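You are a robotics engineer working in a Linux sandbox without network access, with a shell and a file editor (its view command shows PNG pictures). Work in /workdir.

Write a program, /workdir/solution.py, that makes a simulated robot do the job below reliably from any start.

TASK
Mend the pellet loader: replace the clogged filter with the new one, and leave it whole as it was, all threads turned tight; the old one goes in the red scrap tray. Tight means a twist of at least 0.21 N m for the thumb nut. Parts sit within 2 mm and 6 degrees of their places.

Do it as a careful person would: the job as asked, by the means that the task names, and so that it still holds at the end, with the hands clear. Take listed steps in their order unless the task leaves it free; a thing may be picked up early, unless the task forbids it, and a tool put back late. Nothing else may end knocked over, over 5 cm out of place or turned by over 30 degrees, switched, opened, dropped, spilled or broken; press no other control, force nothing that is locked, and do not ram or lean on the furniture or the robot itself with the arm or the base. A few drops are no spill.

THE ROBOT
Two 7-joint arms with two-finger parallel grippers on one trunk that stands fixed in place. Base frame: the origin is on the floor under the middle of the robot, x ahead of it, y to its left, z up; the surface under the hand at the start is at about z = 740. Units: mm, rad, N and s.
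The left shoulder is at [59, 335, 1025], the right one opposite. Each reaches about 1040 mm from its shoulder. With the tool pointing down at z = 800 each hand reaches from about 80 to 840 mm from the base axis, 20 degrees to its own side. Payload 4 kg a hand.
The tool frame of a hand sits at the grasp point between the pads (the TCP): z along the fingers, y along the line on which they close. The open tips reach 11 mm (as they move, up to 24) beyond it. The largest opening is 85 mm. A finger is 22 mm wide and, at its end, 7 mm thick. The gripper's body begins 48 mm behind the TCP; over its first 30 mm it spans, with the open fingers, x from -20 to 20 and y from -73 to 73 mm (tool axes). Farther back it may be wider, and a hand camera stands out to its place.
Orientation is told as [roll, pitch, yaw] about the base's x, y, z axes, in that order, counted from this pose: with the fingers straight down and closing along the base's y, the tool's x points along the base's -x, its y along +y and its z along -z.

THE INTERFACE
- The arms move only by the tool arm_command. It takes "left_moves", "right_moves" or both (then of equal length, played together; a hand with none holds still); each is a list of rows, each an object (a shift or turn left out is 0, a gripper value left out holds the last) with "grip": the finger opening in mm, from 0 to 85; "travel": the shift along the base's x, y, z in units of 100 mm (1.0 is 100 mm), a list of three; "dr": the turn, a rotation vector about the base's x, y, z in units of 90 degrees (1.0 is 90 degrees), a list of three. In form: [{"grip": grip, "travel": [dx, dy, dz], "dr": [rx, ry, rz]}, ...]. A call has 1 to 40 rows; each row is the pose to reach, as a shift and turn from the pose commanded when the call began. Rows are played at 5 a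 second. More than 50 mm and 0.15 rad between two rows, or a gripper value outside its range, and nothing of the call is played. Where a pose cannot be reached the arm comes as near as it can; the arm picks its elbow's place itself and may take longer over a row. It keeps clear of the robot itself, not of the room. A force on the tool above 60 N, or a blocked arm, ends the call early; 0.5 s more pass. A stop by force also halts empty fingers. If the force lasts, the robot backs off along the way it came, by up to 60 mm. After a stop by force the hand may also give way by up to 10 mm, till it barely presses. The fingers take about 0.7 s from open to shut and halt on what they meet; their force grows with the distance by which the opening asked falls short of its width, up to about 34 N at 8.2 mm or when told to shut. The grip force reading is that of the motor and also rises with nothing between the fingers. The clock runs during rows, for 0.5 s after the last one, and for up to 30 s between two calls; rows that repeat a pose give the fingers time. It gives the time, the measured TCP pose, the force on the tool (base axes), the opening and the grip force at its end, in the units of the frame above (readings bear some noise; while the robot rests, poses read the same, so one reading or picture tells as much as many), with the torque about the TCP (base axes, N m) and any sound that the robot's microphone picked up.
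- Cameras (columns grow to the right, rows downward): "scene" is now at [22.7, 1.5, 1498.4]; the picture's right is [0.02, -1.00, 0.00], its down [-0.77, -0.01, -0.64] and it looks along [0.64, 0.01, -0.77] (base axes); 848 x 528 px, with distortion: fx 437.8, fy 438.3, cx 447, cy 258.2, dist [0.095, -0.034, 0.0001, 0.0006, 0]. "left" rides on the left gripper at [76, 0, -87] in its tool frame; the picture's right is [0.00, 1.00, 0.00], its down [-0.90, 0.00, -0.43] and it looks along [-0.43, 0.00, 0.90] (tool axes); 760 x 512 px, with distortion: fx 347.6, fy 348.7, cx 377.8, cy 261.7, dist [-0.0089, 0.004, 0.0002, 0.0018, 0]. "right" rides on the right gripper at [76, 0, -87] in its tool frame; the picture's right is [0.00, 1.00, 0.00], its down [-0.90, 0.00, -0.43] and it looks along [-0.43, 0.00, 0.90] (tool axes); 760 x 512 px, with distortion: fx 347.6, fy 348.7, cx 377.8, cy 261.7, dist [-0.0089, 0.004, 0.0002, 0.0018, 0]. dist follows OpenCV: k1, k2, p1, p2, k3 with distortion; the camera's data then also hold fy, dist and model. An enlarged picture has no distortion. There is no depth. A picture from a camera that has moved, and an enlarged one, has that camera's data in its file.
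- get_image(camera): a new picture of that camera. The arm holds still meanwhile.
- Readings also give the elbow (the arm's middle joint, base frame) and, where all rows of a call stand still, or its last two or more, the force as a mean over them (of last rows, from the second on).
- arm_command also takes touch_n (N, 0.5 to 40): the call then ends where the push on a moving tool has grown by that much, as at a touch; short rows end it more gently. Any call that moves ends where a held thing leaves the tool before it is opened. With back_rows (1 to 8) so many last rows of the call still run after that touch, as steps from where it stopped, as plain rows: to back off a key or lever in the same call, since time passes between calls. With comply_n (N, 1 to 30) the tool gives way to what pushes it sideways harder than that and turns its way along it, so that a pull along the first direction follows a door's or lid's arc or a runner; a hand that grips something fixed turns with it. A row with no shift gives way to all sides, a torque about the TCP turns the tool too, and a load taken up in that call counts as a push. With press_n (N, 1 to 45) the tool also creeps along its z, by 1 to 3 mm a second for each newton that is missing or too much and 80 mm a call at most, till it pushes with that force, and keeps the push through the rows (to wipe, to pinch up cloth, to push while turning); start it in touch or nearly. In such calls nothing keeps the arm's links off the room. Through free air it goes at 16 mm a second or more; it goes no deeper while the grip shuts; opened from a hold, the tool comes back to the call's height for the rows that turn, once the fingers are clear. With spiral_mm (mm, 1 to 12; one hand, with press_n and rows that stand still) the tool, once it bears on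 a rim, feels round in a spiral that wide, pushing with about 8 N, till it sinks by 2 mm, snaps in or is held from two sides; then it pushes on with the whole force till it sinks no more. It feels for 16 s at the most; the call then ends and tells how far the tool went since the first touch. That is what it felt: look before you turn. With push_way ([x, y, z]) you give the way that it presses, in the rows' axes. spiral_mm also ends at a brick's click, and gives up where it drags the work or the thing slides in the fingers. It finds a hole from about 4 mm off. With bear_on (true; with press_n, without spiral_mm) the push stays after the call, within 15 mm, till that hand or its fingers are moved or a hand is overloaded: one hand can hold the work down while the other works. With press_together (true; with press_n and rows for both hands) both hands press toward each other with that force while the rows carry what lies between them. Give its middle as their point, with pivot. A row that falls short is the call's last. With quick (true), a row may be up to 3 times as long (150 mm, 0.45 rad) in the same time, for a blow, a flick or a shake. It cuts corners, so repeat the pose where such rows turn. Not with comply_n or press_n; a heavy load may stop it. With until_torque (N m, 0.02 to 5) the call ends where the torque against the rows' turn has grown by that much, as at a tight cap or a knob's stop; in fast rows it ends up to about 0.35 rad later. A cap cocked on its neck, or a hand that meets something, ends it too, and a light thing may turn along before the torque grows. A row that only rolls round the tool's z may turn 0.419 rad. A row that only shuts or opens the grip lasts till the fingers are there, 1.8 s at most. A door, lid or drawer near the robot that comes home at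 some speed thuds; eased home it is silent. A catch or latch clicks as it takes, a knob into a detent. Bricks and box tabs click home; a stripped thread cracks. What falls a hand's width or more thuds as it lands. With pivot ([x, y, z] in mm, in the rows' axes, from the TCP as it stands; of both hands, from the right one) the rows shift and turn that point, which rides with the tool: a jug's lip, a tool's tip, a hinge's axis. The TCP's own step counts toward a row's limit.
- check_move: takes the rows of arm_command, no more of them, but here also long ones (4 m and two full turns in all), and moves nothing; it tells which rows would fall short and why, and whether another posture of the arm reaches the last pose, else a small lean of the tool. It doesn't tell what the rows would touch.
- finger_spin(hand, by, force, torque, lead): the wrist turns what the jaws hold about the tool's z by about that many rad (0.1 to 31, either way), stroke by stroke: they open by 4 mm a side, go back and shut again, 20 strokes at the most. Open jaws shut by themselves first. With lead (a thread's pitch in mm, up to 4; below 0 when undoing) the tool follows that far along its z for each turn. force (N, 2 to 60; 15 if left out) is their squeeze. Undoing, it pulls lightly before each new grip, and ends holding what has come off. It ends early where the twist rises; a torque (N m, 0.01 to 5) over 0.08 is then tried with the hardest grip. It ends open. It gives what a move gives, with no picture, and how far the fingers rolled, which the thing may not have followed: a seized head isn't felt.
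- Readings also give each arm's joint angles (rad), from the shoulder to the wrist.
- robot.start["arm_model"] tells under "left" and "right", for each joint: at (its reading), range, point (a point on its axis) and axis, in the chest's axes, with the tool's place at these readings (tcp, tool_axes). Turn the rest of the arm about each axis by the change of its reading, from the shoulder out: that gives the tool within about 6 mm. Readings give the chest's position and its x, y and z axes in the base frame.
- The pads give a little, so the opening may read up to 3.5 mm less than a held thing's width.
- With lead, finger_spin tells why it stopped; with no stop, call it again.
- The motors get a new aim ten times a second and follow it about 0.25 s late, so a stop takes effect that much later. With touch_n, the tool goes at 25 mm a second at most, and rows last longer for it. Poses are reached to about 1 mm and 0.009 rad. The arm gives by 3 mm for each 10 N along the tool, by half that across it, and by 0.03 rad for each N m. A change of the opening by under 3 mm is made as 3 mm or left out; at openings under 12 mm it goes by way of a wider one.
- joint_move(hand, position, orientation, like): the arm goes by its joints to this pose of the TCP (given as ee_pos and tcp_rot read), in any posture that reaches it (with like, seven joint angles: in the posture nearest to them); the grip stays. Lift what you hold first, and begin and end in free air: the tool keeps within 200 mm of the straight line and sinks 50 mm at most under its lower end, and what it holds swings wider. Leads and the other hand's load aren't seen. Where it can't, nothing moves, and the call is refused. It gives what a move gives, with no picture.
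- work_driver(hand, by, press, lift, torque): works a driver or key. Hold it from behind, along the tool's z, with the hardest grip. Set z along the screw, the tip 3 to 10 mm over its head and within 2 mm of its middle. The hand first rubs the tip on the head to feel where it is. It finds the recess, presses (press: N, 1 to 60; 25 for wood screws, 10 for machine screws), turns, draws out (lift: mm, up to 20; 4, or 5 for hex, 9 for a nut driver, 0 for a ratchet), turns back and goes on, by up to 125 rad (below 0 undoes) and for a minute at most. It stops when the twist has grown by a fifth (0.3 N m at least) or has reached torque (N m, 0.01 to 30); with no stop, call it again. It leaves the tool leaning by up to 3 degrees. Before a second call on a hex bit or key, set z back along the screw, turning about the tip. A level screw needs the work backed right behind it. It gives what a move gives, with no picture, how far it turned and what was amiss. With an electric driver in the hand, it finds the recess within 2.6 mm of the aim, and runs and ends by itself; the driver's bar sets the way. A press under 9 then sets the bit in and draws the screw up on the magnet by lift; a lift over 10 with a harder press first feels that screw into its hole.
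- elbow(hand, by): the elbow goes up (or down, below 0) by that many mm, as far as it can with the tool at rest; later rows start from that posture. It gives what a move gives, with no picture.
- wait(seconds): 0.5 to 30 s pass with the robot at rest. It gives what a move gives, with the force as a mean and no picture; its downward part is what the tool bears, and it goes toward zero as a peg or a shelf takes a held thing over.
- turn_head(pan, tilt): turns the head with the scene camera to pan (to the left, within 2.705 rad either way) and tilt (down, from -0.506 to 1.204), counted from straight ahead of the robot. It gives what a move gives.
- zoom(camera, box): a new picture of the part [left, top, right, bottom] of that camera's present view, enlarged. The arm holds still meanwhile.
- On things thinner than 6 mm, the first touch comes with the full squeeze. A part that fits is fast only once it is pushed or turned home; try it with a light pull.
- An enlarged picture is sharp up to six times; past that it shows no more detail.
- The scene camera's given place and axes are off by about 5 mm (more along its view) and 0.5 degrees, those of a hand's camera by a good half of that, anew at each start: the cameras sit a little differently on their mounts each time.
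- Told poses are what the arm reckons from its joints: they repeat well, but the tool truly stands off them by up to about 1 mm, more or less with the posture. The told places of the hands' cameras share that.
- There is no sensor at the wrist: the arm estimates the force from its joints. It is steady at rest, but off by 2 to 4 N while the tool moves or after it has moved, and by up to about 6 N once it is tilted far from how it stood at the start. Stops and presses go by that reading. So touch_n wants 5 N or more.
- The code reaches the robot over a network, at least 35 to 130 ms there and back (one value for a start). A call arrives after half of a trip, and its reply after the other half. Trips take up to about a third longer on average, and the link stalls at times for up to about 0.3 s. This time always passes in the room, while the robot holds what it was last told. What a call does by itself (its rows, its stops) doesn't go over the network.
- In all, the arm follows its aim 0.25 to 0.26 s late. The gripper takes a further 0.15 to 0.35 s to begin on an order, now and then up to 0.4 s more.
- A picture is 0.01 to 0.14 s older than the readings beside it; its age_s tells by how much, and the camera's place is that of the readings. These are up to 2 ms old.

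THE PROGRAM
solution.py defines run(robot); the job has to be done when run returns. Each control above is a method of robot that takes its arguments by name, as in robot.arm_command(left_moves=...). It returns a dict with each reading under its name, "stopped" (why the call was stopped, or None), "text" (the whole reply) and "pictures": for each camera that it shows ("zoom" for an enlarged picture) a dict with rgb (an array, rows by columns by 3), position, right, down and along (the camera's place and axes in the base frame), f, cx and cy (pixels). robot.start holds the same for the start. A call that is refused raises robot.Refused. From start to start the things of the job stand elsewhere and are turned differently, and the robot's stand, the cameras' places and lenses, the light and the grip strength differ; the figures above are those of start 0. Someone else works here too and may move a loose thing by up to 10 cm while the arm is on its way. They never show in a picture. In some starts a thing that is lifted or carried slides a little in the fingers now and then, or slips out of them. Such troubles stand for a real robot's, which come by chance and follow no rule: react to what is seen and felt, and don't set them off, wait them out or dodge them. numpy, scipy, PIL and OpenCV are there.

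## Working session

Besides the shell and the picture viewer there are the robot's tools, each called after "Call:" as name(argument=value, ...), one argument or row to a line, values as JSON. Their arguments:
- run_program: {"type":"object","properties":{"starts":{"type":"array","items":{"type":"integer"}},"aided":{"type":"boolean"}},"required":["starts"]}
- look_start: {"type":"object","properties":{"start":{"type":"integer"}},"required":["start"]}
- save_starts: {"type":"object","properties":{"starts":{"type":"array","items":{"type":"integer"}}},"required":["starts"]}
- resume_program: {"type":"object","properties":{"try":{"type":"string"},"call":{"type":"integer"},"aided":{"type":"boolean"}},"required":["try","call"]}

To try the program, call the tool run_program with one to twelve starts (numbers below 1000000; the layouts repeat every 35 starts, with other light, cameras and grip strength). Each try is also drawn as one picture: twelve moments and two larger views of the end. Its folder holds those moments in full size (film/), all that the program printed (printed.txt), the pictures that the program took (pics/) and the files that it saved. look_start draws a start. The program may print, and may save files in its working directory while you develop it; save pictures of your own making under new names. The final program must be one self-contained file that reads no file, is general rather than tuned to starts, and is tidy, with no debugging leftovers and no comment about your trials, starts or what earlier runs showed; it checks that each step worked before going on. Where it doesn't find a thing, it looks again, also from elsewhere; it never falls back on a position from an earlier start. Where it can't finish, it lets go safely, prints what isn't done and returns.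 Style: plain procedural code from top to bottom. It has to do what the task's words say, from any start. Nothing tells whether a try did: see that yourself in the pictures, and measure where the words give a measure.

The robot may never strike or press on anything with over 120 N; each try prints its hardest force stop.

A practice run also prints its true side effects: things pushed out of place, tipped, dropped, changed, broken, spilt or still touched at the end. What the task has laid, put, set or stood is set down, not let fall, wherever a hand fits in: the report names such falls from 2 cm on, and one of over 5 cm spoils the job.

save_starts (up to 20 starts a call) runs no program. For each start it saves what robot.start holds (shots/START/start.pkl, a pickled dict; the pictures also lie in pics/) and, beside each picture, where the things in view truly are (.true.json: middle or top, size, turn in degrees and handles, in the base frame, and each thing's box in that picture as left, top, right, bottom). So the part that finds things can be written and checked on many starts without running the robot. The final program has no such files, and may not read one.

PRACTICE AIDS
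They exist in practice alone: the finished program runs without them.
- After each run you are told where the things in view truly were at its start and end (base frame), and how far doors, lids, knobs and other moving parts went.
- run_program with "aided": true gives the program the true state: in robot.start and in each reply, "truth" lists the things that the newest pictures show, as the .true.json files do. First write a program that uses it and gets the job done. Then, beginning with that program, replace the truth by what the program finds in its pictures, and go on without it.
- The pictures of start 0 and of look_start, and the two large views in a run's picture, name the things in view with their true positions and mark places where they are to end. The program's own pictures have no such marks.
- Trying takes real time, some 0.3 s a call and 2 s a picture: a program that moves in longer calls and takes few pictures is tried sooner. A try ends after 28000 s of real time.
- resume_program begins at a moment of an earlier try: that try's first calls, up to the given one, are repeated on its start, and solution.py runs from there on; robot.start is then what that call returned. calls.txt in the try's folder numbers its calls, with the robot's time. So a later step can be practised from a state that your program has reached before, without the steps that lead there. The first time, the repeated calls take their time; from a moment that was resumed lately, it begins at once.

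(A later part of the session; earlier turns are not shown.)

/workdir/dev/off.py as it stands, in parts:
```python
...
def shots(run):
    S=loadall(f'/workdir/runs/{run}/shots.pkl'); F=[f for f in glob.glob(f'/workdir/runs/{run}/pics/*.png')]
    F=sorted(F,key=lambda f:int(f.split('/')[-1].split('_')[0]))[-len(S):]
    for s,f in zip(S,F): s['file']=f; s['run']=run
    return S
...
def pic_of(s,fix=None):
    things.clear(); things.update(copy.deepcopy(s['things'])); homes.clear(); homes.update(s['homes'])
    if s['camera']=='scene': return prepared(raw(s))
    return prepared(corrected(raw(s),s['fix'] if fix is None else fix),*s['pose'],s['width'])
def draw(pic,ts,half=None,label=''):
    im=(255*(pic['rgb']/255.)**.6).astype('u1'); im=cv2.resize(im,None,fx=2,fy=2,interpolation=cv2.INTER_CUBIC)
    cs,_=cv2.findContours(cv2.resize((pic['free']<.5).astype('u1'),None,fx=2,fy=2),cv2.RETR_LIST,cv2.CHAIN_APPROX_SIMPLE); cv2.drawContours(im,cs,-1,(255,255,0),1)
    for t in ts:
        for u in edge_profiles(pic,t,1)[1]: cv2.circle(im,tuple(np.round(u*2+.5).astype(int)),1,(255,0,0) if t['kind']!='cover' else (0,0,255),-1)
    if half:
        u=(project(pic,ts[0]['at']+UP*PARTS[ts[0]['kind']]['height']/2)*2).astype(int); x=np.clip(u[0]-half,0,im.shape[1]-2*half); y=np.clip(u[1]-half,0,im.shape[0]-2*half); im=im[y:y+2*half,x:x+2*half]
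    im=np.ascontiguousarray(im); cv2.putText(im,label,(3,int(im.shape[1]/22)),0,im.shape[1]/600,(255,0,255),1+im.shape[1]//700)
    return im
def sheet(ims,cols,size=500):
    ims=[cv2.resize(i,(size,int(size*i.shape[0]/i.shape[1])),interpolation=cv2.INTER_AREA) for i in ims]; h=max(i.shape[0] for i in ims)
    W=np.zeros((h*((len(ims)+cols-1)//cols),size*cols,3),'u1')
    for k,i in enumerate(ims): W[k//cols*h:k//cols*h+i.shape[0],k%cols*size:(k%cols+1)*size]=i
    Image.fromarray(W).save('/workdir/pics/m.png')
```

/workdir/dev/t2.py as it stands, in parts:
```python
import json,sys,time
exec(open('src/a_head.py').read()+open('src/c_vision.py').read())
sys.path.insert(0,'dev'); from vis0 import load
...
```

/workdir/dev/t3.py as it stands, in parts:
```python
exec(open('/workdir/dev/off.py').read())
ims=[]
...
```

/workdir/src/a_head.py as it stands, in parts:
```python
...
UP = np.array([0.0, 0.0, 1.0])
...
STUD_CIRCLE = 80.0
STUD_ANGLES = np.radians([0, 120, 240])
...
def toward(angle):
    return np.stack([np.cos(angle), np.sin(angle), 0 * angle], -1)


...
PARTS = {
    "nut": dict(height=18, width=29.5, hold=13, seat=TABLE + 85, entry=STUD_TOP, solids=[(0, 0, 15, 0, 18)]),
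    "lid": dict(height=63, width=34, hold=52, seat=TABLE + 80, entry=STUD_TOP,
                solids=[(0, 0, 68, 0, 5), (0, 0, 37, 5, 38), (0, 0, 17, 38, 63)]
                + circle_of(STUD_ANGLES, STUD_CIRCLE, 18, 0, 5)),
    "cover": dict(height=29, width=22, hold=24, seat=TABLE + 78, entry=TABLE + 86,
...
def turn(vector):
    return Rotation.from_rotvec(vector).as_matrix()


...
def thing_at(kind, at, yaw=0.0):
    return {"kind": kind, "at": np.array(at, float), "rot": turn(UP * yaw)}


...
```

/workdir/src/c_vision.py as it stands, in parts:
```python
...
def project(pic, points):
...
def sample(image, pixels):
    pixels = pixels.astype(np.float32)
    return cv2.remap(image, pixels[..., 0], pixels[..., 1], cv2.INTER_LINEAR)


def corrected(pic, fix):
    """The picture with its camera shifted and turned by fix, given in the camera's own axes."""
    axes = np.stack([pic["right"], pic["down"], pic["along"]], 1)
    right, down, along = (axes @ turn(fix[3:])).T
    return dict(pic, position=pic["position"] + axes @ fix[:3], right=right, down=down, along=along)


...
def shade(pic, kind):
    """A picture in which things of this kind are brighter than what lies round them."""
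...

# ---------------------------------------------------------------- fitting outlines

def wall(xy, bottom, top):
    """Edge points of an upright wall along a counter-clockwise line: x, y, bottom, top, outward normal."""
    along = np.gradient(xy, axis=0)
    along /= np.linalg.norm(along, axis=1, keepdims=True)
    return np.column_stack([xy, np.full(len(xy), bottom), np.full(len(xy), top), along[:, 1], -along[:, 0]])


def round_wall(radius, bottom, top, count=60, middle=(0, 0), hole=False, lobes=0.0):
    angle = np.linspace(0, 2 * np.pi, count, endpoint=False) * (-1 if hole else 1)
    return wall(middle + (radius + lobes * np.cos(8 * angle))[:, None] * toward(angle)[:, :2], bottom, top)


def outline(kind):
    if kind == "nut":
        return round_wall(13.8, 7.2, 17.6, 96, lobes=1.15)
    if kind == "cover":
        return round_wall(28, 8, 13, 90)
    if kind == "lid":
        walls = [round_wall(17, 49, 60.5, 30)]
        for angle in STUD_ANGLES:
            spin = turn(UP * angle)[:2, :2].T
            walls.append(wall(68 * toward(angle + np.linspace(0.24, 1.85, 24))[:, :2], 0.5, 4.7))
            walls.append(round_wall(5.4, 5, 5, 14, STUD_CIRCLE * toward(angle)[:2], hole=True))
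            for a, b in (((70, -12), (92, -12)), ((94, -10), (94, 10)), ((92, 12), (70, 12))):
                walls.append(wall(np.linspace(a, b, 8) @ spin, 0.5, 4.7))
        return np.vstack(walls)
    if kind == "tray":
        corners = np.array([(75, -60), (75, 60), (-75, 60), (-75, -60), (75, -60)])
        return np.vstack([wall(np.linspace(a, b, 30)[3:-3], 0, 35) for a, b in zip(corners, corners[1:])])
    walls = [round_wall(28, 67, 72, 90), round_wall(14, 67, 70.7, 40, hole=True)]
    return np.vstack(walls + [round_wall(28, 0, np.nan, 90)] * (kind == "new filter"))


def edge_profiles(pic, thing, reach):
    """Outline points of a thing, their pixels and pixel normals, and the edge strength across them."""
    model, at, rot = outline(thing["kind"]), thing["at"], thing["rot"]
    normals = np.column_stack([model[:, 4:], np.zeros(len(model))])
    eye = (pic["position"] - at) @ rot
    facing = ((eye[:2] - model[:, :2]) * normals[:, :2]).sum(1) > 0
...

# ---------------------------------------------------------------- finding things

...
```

View /workdir/pics/m.png

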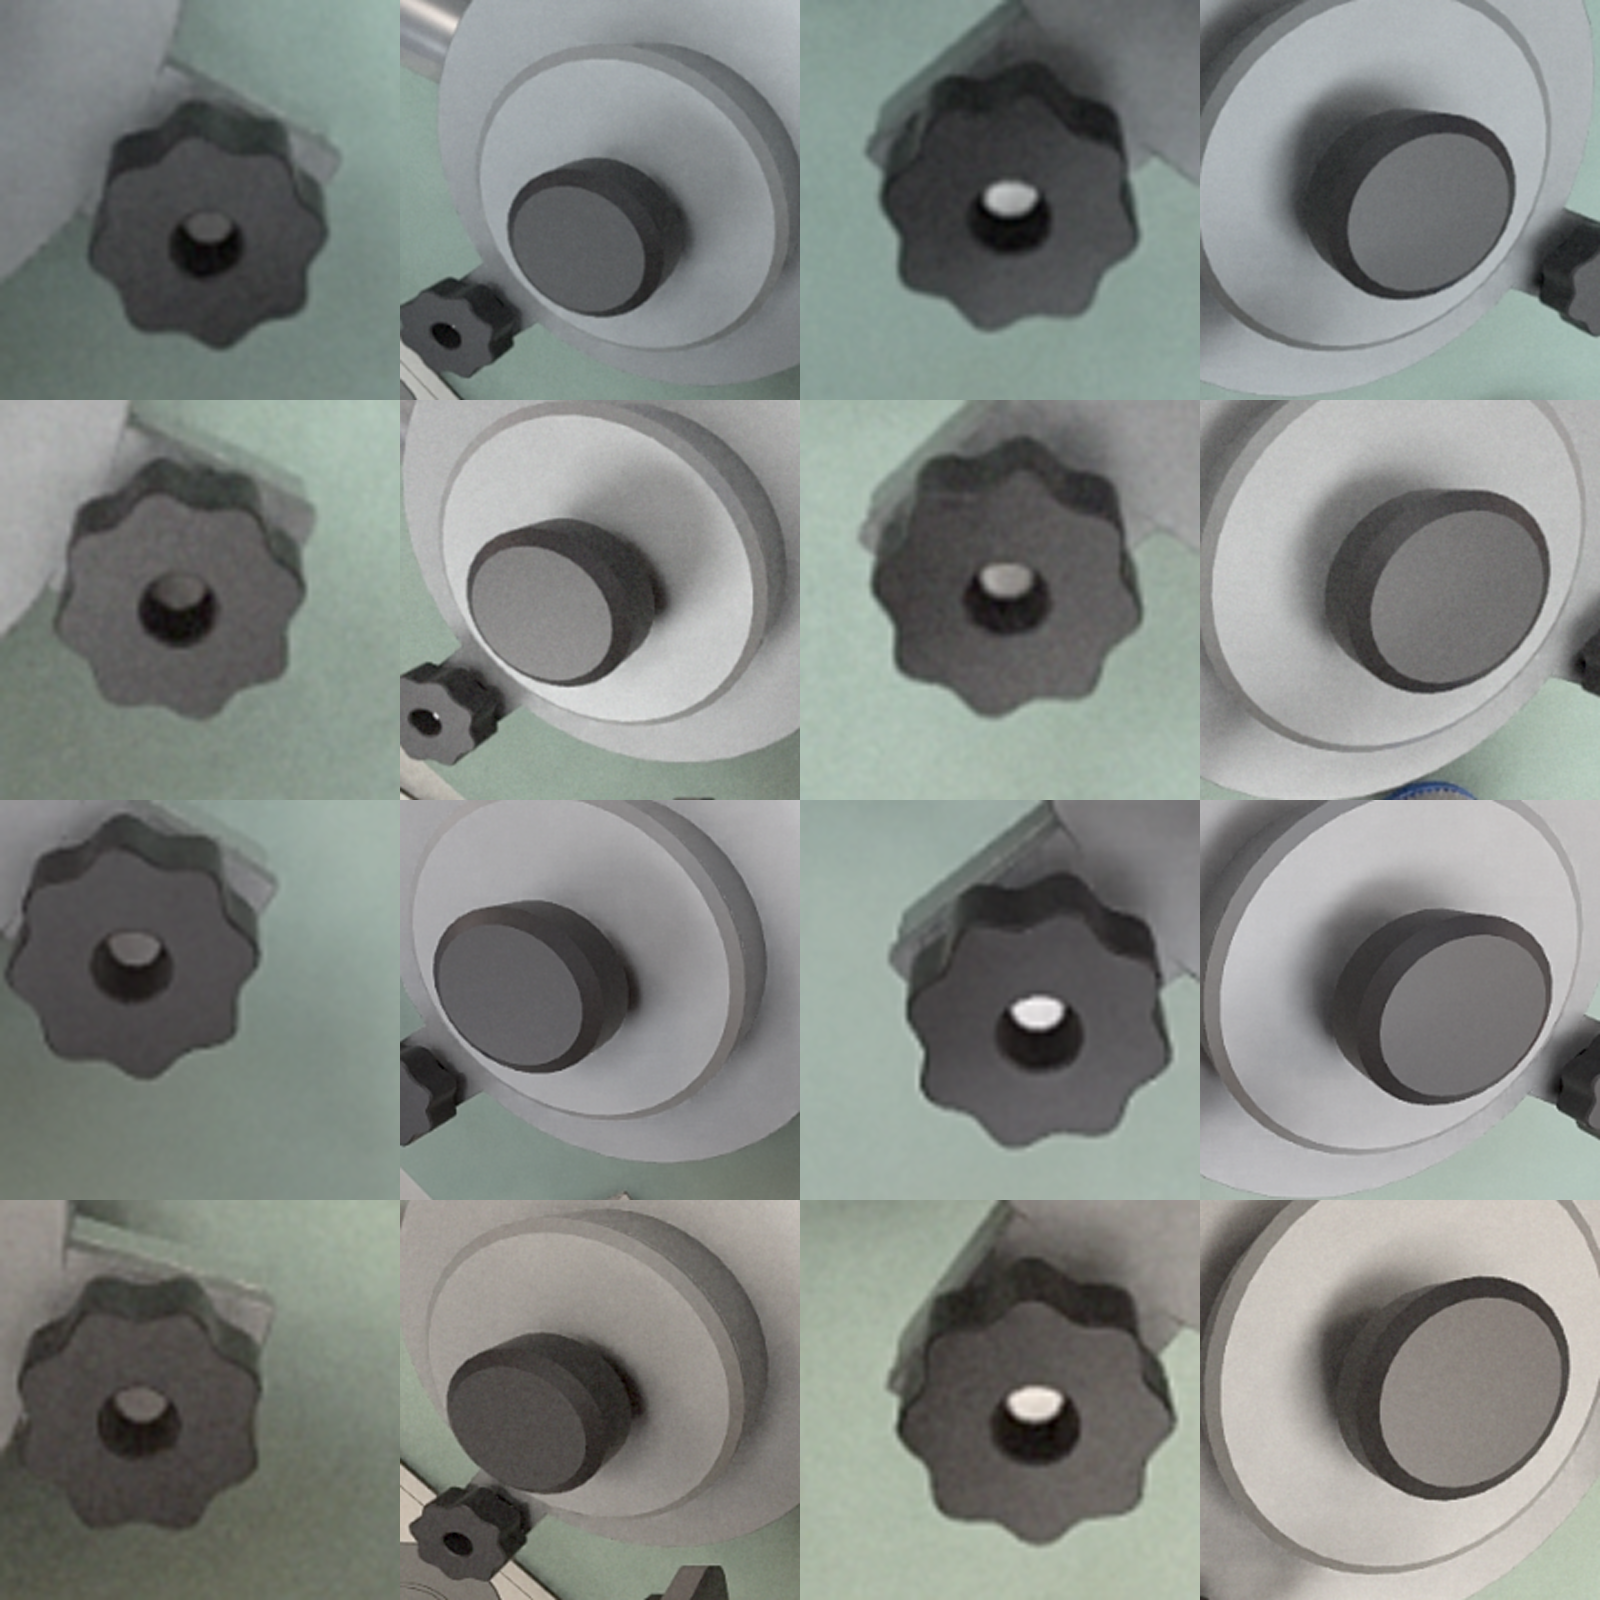

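```bash
cd /workdir && python3 - <<'EOF'
s=open('src/c_vision.py').read()
a=s.index('# ---------------------------------------------------------------- fitting outlines'); b=s.index('# ---------------------------------------------------------------- finding things')
new='''# ---------------------------------------------------------------- fitting outlines

def wall(xy, bottom, top):
    """Edge points of an upright wall along a counter-clockwise line: x, y, two heights and the outward normal.

    The wall's outline lies at its bottom where it faces the camera and at its top elsewhere; nan leaves it out."""
    along = np.gradient(xy, axis=0)
    along /= np.linalg.norm(along, axis=1, keepdims=True)
    return np.column_stack([xy, np.full(len(xy), bottom), np.full(len(xy), top), along[:, 1], -along[:, 0]])


def round_wall(radius, bottom, top, count, middle=(0, 0), hole=False, lobes=0.0):
    angle = np.linspace(0, 2 * np.pi, count, endpoint=False) * (-1 if hole else 1)
    return wall(middle + (radius + lobes * np.cos(8 * angle))[:, None] * toward(angle)[:, :2], bottom, top)


def lid_walls():
    walls = [round_wall(14, 63, 63, 40), round_wall(37, 38, 38, 60)]
    for angle in STUD_ANGLES:
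        walls.append(wall(68 * toward(angle + np.linspace(0.24, 1.85, 24))[:, :2], 0.5, 4.7))
        walls.append(round_wall(5.4, 5, 5, 14, STUD_CIRCLE * toward(angle)[:2], hole=True))
        for a, b in (((70, -12), (92, -12)), ((94, -10), (94, 10)), ((92, 12), (70, 12))):
            walls.append(wall(np.linspace(a, b, 8) @ turn(UP * angle)[:2, :2].T, 0.5, 4.7))
    return walls


TRAY_CORNERS = np.array([(75, -60), (75, 60), (-75, 60), (-75, -60), (75, -60)])
FILTER_TOP = [round_wall(28, 67, 72, 90), round_wall(14, 67, 70.7, 40, hole=True)]
OUTLINES = {kind: np.vstack(walls) for kind, walls in {
    "nut": [round_wall(13.8, 7.2, 17.6, 96, lobes=1.15), round_wall(13.6, 18, np.nan, 64, lobes=1.15),
            round_wall(4.6, 18, 18, 20, hole=True)],
    "lid": lid_walls(),
    "cover": [round_wall(28, 8, 13, 90)],
    "old filter": FILTER_TOP,
    "new filter": FILTER_TOP + [round_wall(28, 0, np.nan, 90)],
    "tray": [wall(np.linspace(a, b, 30)[3:-3], 0, 35) for a, b in zip(TRAY_CORNERS, TRAY_CORNERS[1:])]}.items()}


def outline(pic, thing):
    """The outline as the camera sees it: points in the thing's axes, their pixels, pixel normals, pixels per mm."""
    model, at, rot = OUTLINES[thing["kind"]], thing["at"], thing["rot"]
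    eye = (pic["position"] - at) @ rot
    z = np.where(((eye[:2] - model[:, :2]) * model[:, 4:]).sum(1) > 0, model[:, 2], model[:, 3])
    model, z = model[np.isfinite(z)], z[np.isfinite(z)]
    local, normals = np.column_stack([model[:, :2], z]), np.column_stack([model[:, 4:], 0 * z])
    points = at + local @ rot.T
    pixels = project(pic, points)
    along = project(pic, points + 0.1 * np.cross(UP, normals) @ rot.T) - pixels
    across = along[:, ::-1] * [-1, 1] / (np.linalg.norm(along, axis=1, keepdims=True) + 1e-9)
    across *= np.sign((across * (project(pic, points + 0.1 * normals @ rot.T) - pixels)).sum(1))[:, None]
    return local, pixels, across, pic["f"] / np.linalg.norm(points.mean(0) - pic["position"])


def edge_strength(pic, kind, pixels, across):
    """How clear an edge of this kind of thing runs through each pixel, square to its normal."""
    grey = kind in ("nut", "lid")
    image, steps = pic["log"] if grey else shade(pic, kind), []
    for way in (across[:, None], across[:, None, ::-1] * [-1, 1]):
        step = sample(image, pixels - 1.2 * way) - sample(image, pixels + 1.2 * way)
        steps.append(np.abs(step.mean(2)) + 1.5 * np.abs(step[..., 1] - step[..., 0]) if grey else step)
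    return np.maximum(steps[0] - 0.7 * np.abs(steps[1]), 0) * (sample(pic["free"], pixels) > 0.99)


def fit_edges(scene, spread, reaches):
    """Finds the unknowns that draw outlines onto edges; scene turns them into pairs of a picture and a thing.

    Gives the unknowns and the share of the outlines in view that then lies on an edge."""
    spread, change = np.array(spread, float), np.zeros(len(spread))
    for reach in reaches:
        scenes = [scene((change + nudge) * spread) for nudge in np.vstack([0 * change, 0.001 * np.eye(len(change))])]
        table = []
        for (pic, thing), *nudged in zip(*scenes):
            local, pixels, across, scale = outline(pic, thing)
            count = int(max(4, 2 * reach * scale))
            offsets = 0.5 * np.arange(-count, count + 1)
            strength = edge_strength(pic, thing["kind"], pixels[:, None] + offsets[:, None] * across[:, None], across)
            best = np.argmax(strength * (1 - 0.5 * (offsets / offsets[-1]) ** 2), 1).clip(1, 2 * count - 1)
            left, peak, right = (strength[np.arange(len(best)), best + k] for k in (-1, 0, 1))
            found = offsets[best] + 0.25 * np.clip((right - left) / np.maximum(2 * peak - left - right, 1e-6), -2, 2)
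            clear = (peak > 0.03) * (peak >= np.maximum(left, right)) * np.minimum(peak / 0.12, 1)
            slopes = [((project(p, t["at"] + local @ t["rot"].T) - pixels) * across).sum(1) / 0.001 for p, t in nudged]
            rows = np.column_stack([found, clear, np.full(len(found), scale), *slopes])
            table.append(rows[sample(pic["free"], pixels[:, None])[:, 0] > 0.99])
        table = np.vstack(table)
        if len(table) < 20:
            return change * spread, 0.0
        (found, clear, scale), slopes = table[:, :3].T, table[:, 3:]
        step, width = 0 * change, np.maximum(0.7, 0.3 * reach * scale)
        for _ in range(6):
            weight = clear / (1 + ((found - slopes @ step) / width) ** 2) ** 2 / width ** 2
            step = np.linalg.solve((slopes.T * weight) @ slopes + np.eye(len(step)), (slopes.T * weight) @ found - change)
        change += step
    return change * spread, np.mean((clear > 0) & (np.abs(found - slopes @ step) < np.maximum(0.8, 0.45 * scale)))


def moved(thing, axes, change):
    """The thing shifted along and turned about these axes; it turns about the middle of its top."""
    rot = turn(axes @ change[3:]) @ thing["rot"]
    lever = PARTS[thing["kind"]]["height"] * UP
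    return dict(thing, at=thing["at"] + axes @ change[:3] + (thing["rot"] - rot) @ lever, rot=rot)


def fit(pic, thing, spread=(5, 5, 0, 0, 0, 0.2), axes=np.eye(3), reaches=(2, 1.5, 1, 1)):
    """The thing moved so that its outline fits the picture; spread tells how freely it may shift and turn."""
    change, match = fit_edges(lambda change: [(pic, moved(thing, axes, change))], spread, reaches)
    return dict(moved(thing, axes, change), match=match)


def rough_fit(pic, thing, half, axes=np.eye(3)[:, :2]):
    """Tries all shifts up to half along two axes, and all ways round, for the one with most edge under the outline."""
    period, count = {"nut": (np.pi / 4, 5), "lid": (2 * np.pi / 3, 80)}.get(thing["kind"], (0, 1))
    turns = [turn(UP * period * (k - count // 2) / count) for k in range(count)]

    def best_shift(guess, half):
        local, _, across, scale = outline(pic, guess)
        line = np.linspace(-half, half, 2 * min(int(half * scale / 1.3), 20) + 1)
        shifts = np.stack(np.meshgrid(line, line), -1).reshape(-1, 2) @ axes.T
        pixels = project(pic, (guess["at"] + local @ guess["rot"].T)[:, None] + shifts)
        scores = np.minimum(edge_strength(pic, guess["kind"], pixels, across), 0.15).sum(0)
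        return dict(guess, at=guess["at"] + shifts[np.argmax(scores)], score=scores.max())

    if thing["kind"] == "lid":
        thing, half = best_shift(thing, half), 0
    return max((best_shift(dict(thing, rot=thing["rot"] @ spin), half) for spin in turns), key=lambda t: t["score"])


'''
s=s[:a]+new+s[b:]
open('src/c_vision.py','w').write(s)
s=open('dev/off.py').read()
s=s.replace("edge_profiles(pic,t,1)[1]","outline(pic,t)[1]")
open('dev/off.py','w').write(s)
EOF
cat > dev/t4.py <<'EOF'
exec(open('/workdir/dev/off.py').read())
# measure each circle of the lid, per picture: fit camera on everything, then free the geometry
C={'0':(660,150),'22':(660,150),'28':(710,100),'7':(660,0)}
ims=[]
for k,c in C.items():
    S=shots('016_start'+k)[3:7]; pic=pic_of(S[0]); F=[]
    for s in S:
        pic=pic_of(s); t0=time.time(); r=rough_fit(pic,thing_at('lid',[*c,820]),12); r['rot']=np.eye(3); f=fit(pic,r,spread=(5,5,8,.01,.01,0),reaches=(3,2,1.5,1,1)); print(k,r['at'],f['at'],f['match'],time.time()-t0); ims.append(draw(pic,[f]))
sheet(ims[:8],2,760)
EOF
python3 dev/t4.py
```

```text
0 [655.71 150.   820.  ] [655.16 148.72 816.55] 0.4701195219123506 0.14754939079284668
0 [653.65 153.53 820.  ] [654.31 153.13 819.12] 0.2755905511811024 0.1847820281982422
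0 [657.47 151.89 820.  ] [658.11 152.63 820.64] 0.2966101694915254 0.21042323112487793
0 [660.86 150.86 820.  ] [661.61 148.75 817.03] 0.3832599118942731 0.13478612899780273
22 [658.29 156.   820.  ] [657.73 154.73 817.72] 0.4900398406374502 0.14003610610961914
22 [663.53 148.59 820.  ] [664.49 148.42 818.23] 0.4574898785425101 0.17630863189697266
22 [658.   155.33 820.  ] [657.34 154.61 818.07] 0.4309623430962343 0.2061612606048584
22 [653.54 147.23 820.  ] [654.09 146.23 819.26] 0.3418803418803419 0.12638521194458008
28 [713.43 100.86 820.  ] [713.86 101.01 819.98] 0.5206611570247934 0.12733721733093262
28 [711.41  98.59 820.  ] [711.73  98.5  819.52] 0.48616600790513836 0.16171550750732422
28 [713.16 100.63 820.  ] [713.45 101.26 821.38] 0.463519313304721 0.22274446487426758
28 [710.   101.85 820.  ] [710.4  102.09 820.6 ] 0.3940677966101695 0.11640238761901855
7 [657.43   2.57 820.  ] [657.95   3.22 821.65] 0.5550847457627118 0.1424698829650879
7 [663.75   1.5  820.  ] [663.23   1.46 821.36] 0.4233576642335766 0.1626596450805664
7 [658.11   3.16 820.  ] [658.52   3.44 821.68] 0.45495495495495497 0.2647056579589844
7 [657.23  -2.77 820.  ] [657.7   -2.69 820.11] 0.3404255319148936 0.21219968795776367
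```

View /workdir/pics/m.png

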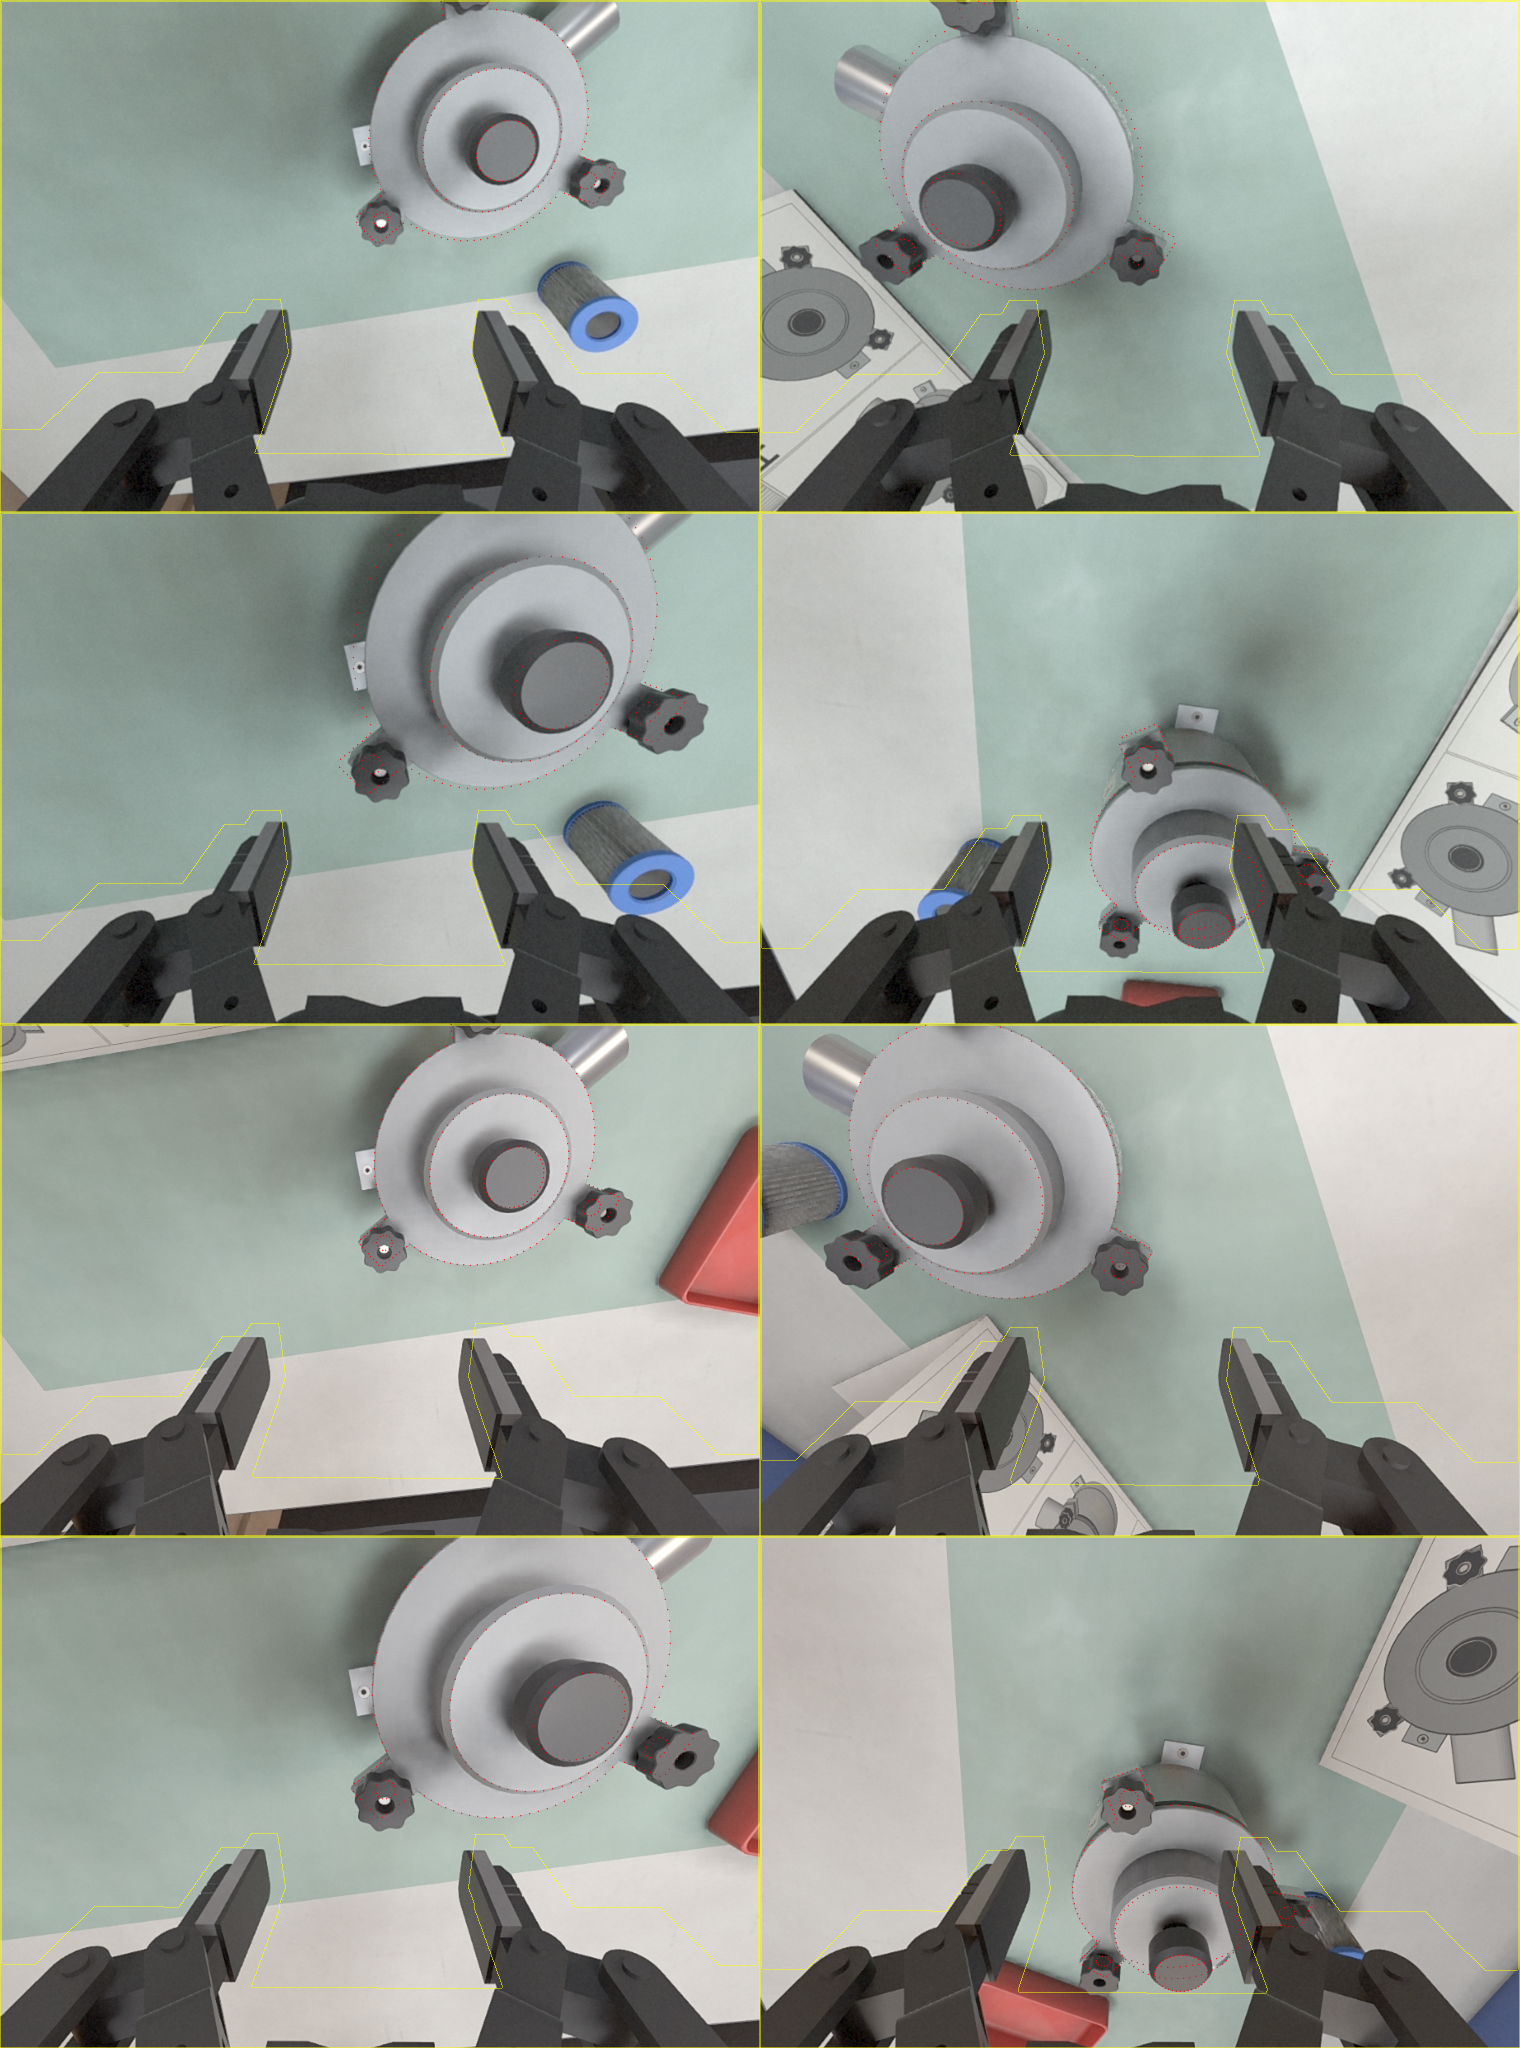

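```bash
cd /workdir && cat > dev/t4.py <<'EOF'
exec(open('/workdir/dev/off.py').read())
C={'0':(660,150),'22':(660,150),'28':(710,100),'7':(660,0)}
def edges(pic,thing,reach):
    local,pixels,across,scale=outline(pic,thing); n=int(2*reach*scale); off=.5*np.arange(-n,n+1)
    st=edge_strength(pic,thing['kind'],pixels[:,None]+off[:,None]*across[:,None],across); b=np.argmax(st*(1-.5*(off/off[-1])**2),1).clip(1,2*n-1); r=np.arange(len(b))
    l,p,rr=(st[r,b+k] for k in(-1,0,1)); f=off[b]+.25*np.clip((rr-l)/np.maximum(2*p-l-rr,1e-6),-2,2); ok=(p>.04)&(p>=np.maximum(l,rr))
    return local[ok],(pixels+f[:,None]*across)[ok],across[ok]
D=[];fixes=[]
for k,c in C.items():
    S=shots('016_start'+k)[2:7]; A=[];b=[];P=[pic_of(s) for s in S]
    for pic in P[1:]:
        f=max((fit(pic,dict(rough_fit(pic,thing_at('lid',[*c,820+z]),12),rot=np.eye(3)),spread=(5,5,3,0,0,0)) for z in(-8,-4,0,4,8)),key=lambda t:t['match'])
        A.append(np.stack([pic['right'],pic['down'],pic['along']],1)); b.append(np.array([*c,820])-f['at']); print(k,f['at'],f['match'])
    t=np.linalg.lstsq(np.vstack(A),np.hstack(b),rcond=None)[0]; base=np.r_[t,0,0,0]
    ch,m=fit_edges(lambda x:[(corrected(p,base+x[:6]),thing_at('lid',[c[0]+x[6],c[1]+x[7],820])) for p in P],[2,2,2,.006,.006,.006,2,2],(2,1.5,1,1,1))
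    fix=base+ch[:6]; print('  t',t,'fix',fix[:3],np.degrees(fix[3:]),'c',ch[6:],m); fixes.append(fix)
    for i,p in enumerate(P):
        q=pic_of(S[i],fix); lid=fit(q,thing_at('lid',[c[0]+ch[6],c[1]+ch[7],820]),spread=(1,1,1,0,0,0)); N=[]
        for a in STUD_ANGLES:
            st=np.array([*c,825])+80*toward(a); n=fit(q,rough_fit(q,thing_at('nut',st),6))
            if n['match']>.4: N.append(n)
            print('     ',(n['at']-st)[:2],round(n['match'],2),end='')
        print('  lid',lid['at']-[*c,820])
        D.append((len(fixes)-1,q,lid,edges(q,lid,1.5),[(n,edges(q,n,1.0)) for n in N]))
def lidres(x):
    R=[]
    for j,(k,q,lid,(loc,px,ac),_) in enumerate(D):
        r=np.hypot(loc[:,0],loc[:,1]); u=loc[:,:2]/r[:,None]; g=np.select([abs(r-14)<.01,abs(r-37)<.01,(abs(r-68)<.01)&(loc[:,2]>2),abs(r-68)<.01],[0,1,2,3],4)
        G=np.array([[x[0],63],[x[1],x[2]],[x[3],x[4]],[x[3],x[5]],[0,0]])[g]; pts=lid['at']+x[6+3*j:9+3*j]+np.c_[u*G[:,:1],G[:,1]]
        R.append((((project(corrected(q,x[66+6*k:72+6*k]),pts)-px)*ac).sum(1))[g<4])
    return np.concatenate(R+[x[6:66]/.4,(x[66:].reshape(4,6)/[3,3,3,.01,.01,.01]).ravel()])
r=least_squares(lidres,np.r_[14,37,38,68,4.7,.5,np.zeros(60+24)],loss='cauchy',f_scale=.4,x_scale='jac'); print('lid',r.x[:6],np.median(abs(r.fun)),r.x[66:].reshape(4,6)[:,:3])
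NN=[(q,n,e) for _,q,_,_,N in D for n,e in N]
def nutres(x):
    R=[]
    for j,(q,n,(loc,px,ac)) in enumerate(NN):
        r=np.hypot(loc[:,0],loc[:,1]); a=np.arctan2(loc[:,1],loc[:,0]); g=np.select([r<6,loc[:,2]>17.9,loc[:,2]>17],[0,1,2],3)
        G=np.array([[x[0],18],[x[1],18],[x[2],x[3]],[x[2],x[4]]])[g]; rad=G[:,0]+(g>0)*(x[5]*np.cos(8*a)+x[6]*np.cos(16*a))
        pts=n['at']+[*x[7+3*j:9+3*j],0]+np.c_[rad*np.cos(a),rad*np.sin(a),G[:,1]]@(n['rot']@turn(UP*x[9+3*j])).T
        R.append(((project(q,pts)-px)*ac).sum(1))
    return np.concatenate(R)
r=least_squares(nutres,np.r_[4.6,13.6,13.8,17.6,7.2,1.15,0,np.zeros(3*len(NN))],loss='cauchy',f_scale=.4,x_scale='jac'); print('nut',r.x[:7],np.median(abs(r.fun)),len(NN))
sheet([draw(q,[n],110,'%.2f'%n['match']) for q,n,_ in NN[:30]],6,260)
EOF
python3 dev/t4.py
```

```text
0 [655.73 148.29 814.02] 0.504
0 [660.63 153.73 812.65] 0.4068441064638783
0 [655.13 148.58 814.83] 0.4369747899159664
0 [661.41 148.42 816.1 ] 0.34801762114537443
  t [-1.87 -0.64 -6.52] fix [-1.14 -1.24 -8.27] [-0.14 -0.13 -0.25] c [ 0.07 -0.66] 0.43908227848101267
      [ 0.59 -0.73] 0.62      [-0.03 -0.06] 0.67      [-0.3  -1.05] 0.77  lid [-0.1  -0.57 -0.08]
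      [ 0.66 -0.97] 0.69      [ 0.01 -0.57] 0.67      [-0.06 -1.45] 0.65  lid [ 0.33 -0.67  0.21]
      [ 0.36 -0.91] 0.5      [-0.37 -0.3 ] 0.66      [-0.63 -0.7 ] 0.52  lid [ 0.03 -0.66  0.05]
      [-6.  6.] 0.0      [-0.42 -0.56] 0.64      [-0.79 -1.89] 0.54  lid [ 0.02 -0.67 -0.09]
      [-0.3   1.31] 0.34      [ 0.23 -0.68] 0.71      [ 0.   -1.27] 0.55  lid [ 0.05 -0.91  1.13]
22 [657.78 154.9  817.99] 0.524
22 [664.53 148.39 818.2 ] 0.4898785425101215
22 [657.31 154.69 818.83] 0.4811715481171548
22 [652.86 150.32 822.25] 0.4034334763948498
  t [ 5.08 -1.03 -1.27] fix [ 5.21 -0.99 -1.89] [ 0.14  0.06 -0.26] c [-0.86 -0.56] 0.35879077167859985
      [-0.94 -0.35] 0.71      [-1.23 -0.21] 0.71      [-1.31 -0.56] 0.68  lid [-1.26 -0.35 -0.76]
      [-0.5  -0.44] 0.76      [-0.8 -0.5] 0.68      [-0.72 -0.79] 0.69  lid [-0.68 -0.6  -0.94]
      [-1.17 -0.65] 0.57      [-1.5  -0.41] 0.68      [-2.07  5.72] 0.25  lid [-0.89 -0.69 -0.49]
      [-6. -6.] 0.0      [-1.07 -0.61] 0.74      [-1.2  -0.91] 0.66  lid [-1.12 -0.83 -0.16]
      [3.82 8.  ] 0.32      [-1.3  -0.41] 0.61      [-1.05 -0.02] 0.55  lid [-0.96 -0.83  0.03]
28 [713.74 101.19 820.09] 0.512396694214876
28 [711.86  98.44 820.12] 0.4624505928853755
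28 [713.29 101.44 821.88] 0.48497854077253216
28 [710.33 102.   820.68] 0.37872340425531914
  t [1.56 1.6  1.52] fix [1.46 0.79 1.24] [-0.15 -0.09 -0.04] c [1.52 0.51] 0.4384
      [2.04 0.44] 0.73      [1.64 0.71] 0.63      [1.51 0.41] 0.76  lid [ 1.39  0.56 -0.22]
      [-2.77  5.48] 0.33      [1.77 0.62] 0.72      [1.71 0.44] 0.63  lid [ 1.74  0.56 -0.75]
      [1.78 0.54] 0.52      [1.3  0.85] 0.68      [1.01 1.65] 0.45  lid [ 1.76  0.49 -0.34]
      [-6. -6.] 0.0      [1.54 0.61] 0.72      [1.42 0.18] 0.54  lid [1.5  0.49 0.46]
      [1.72 0.61] 0.58      [1.52 0.77] 0.63      [1.4 1.1] 0.59  lid [1.76 0.26 0.02]
7 [658.13   3.46 821.91] 0.5423728813559322
7 [663.32   1.4  820.79] 0.36496350364963503
7 [658.58   3.91 823.85] 0.43891402714932126
7 [657.74  -1.54 823.23] 0.3261802575107296
  t [ 2.22 -3.56  1.02] fix [ 3.52 -2.51  0.65] [ 0.28 -0.47  0.17] c [-0.5   0.39] 0.41500399042298486
      [-0.38  0.46] 0.75      [-0.9   1.03] 0.67      [-1.12  0.13] 0.7  lid [-1.1   0.61 -0.14]
      [-5.14  6.  ] 0.0      [-0.67  0.45] 0.76      [-0.83 -0.37] 0.69  lid [-0.43  0.29 -0.26]
      [-0.89  0.27] 0.59      [-1.05  0.91] 0.71      [-1.19 -0.05] 0.57  lid [-0.56  0.43  0.06]
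      [-6. -6.] 0.0      [-0.91  0.65] 0.68      [-1.39 -0.77] 0.53  lid [-0.54  0.38 -0.36]
      [0.06 0.92] 0.65      [-0.45  1.09] 0.55      [-0.67  0.91] 0.61  lid [-0.11 -0.18 -0.14]
lid [14.13 37.18 36.09 67.9   4.46  0.29] 0.16174815052934027 [[-0.24 -0.39  0.58]
 [-0.34 -0.73  0.13]
 [-0.57 -0.55  0.11]
 [-0.34 -0.64  0.34]]
nut [ 4.58 13.46 13.82 17.83  7.27  1.02  0.02] 0.1254611066235891 51
```

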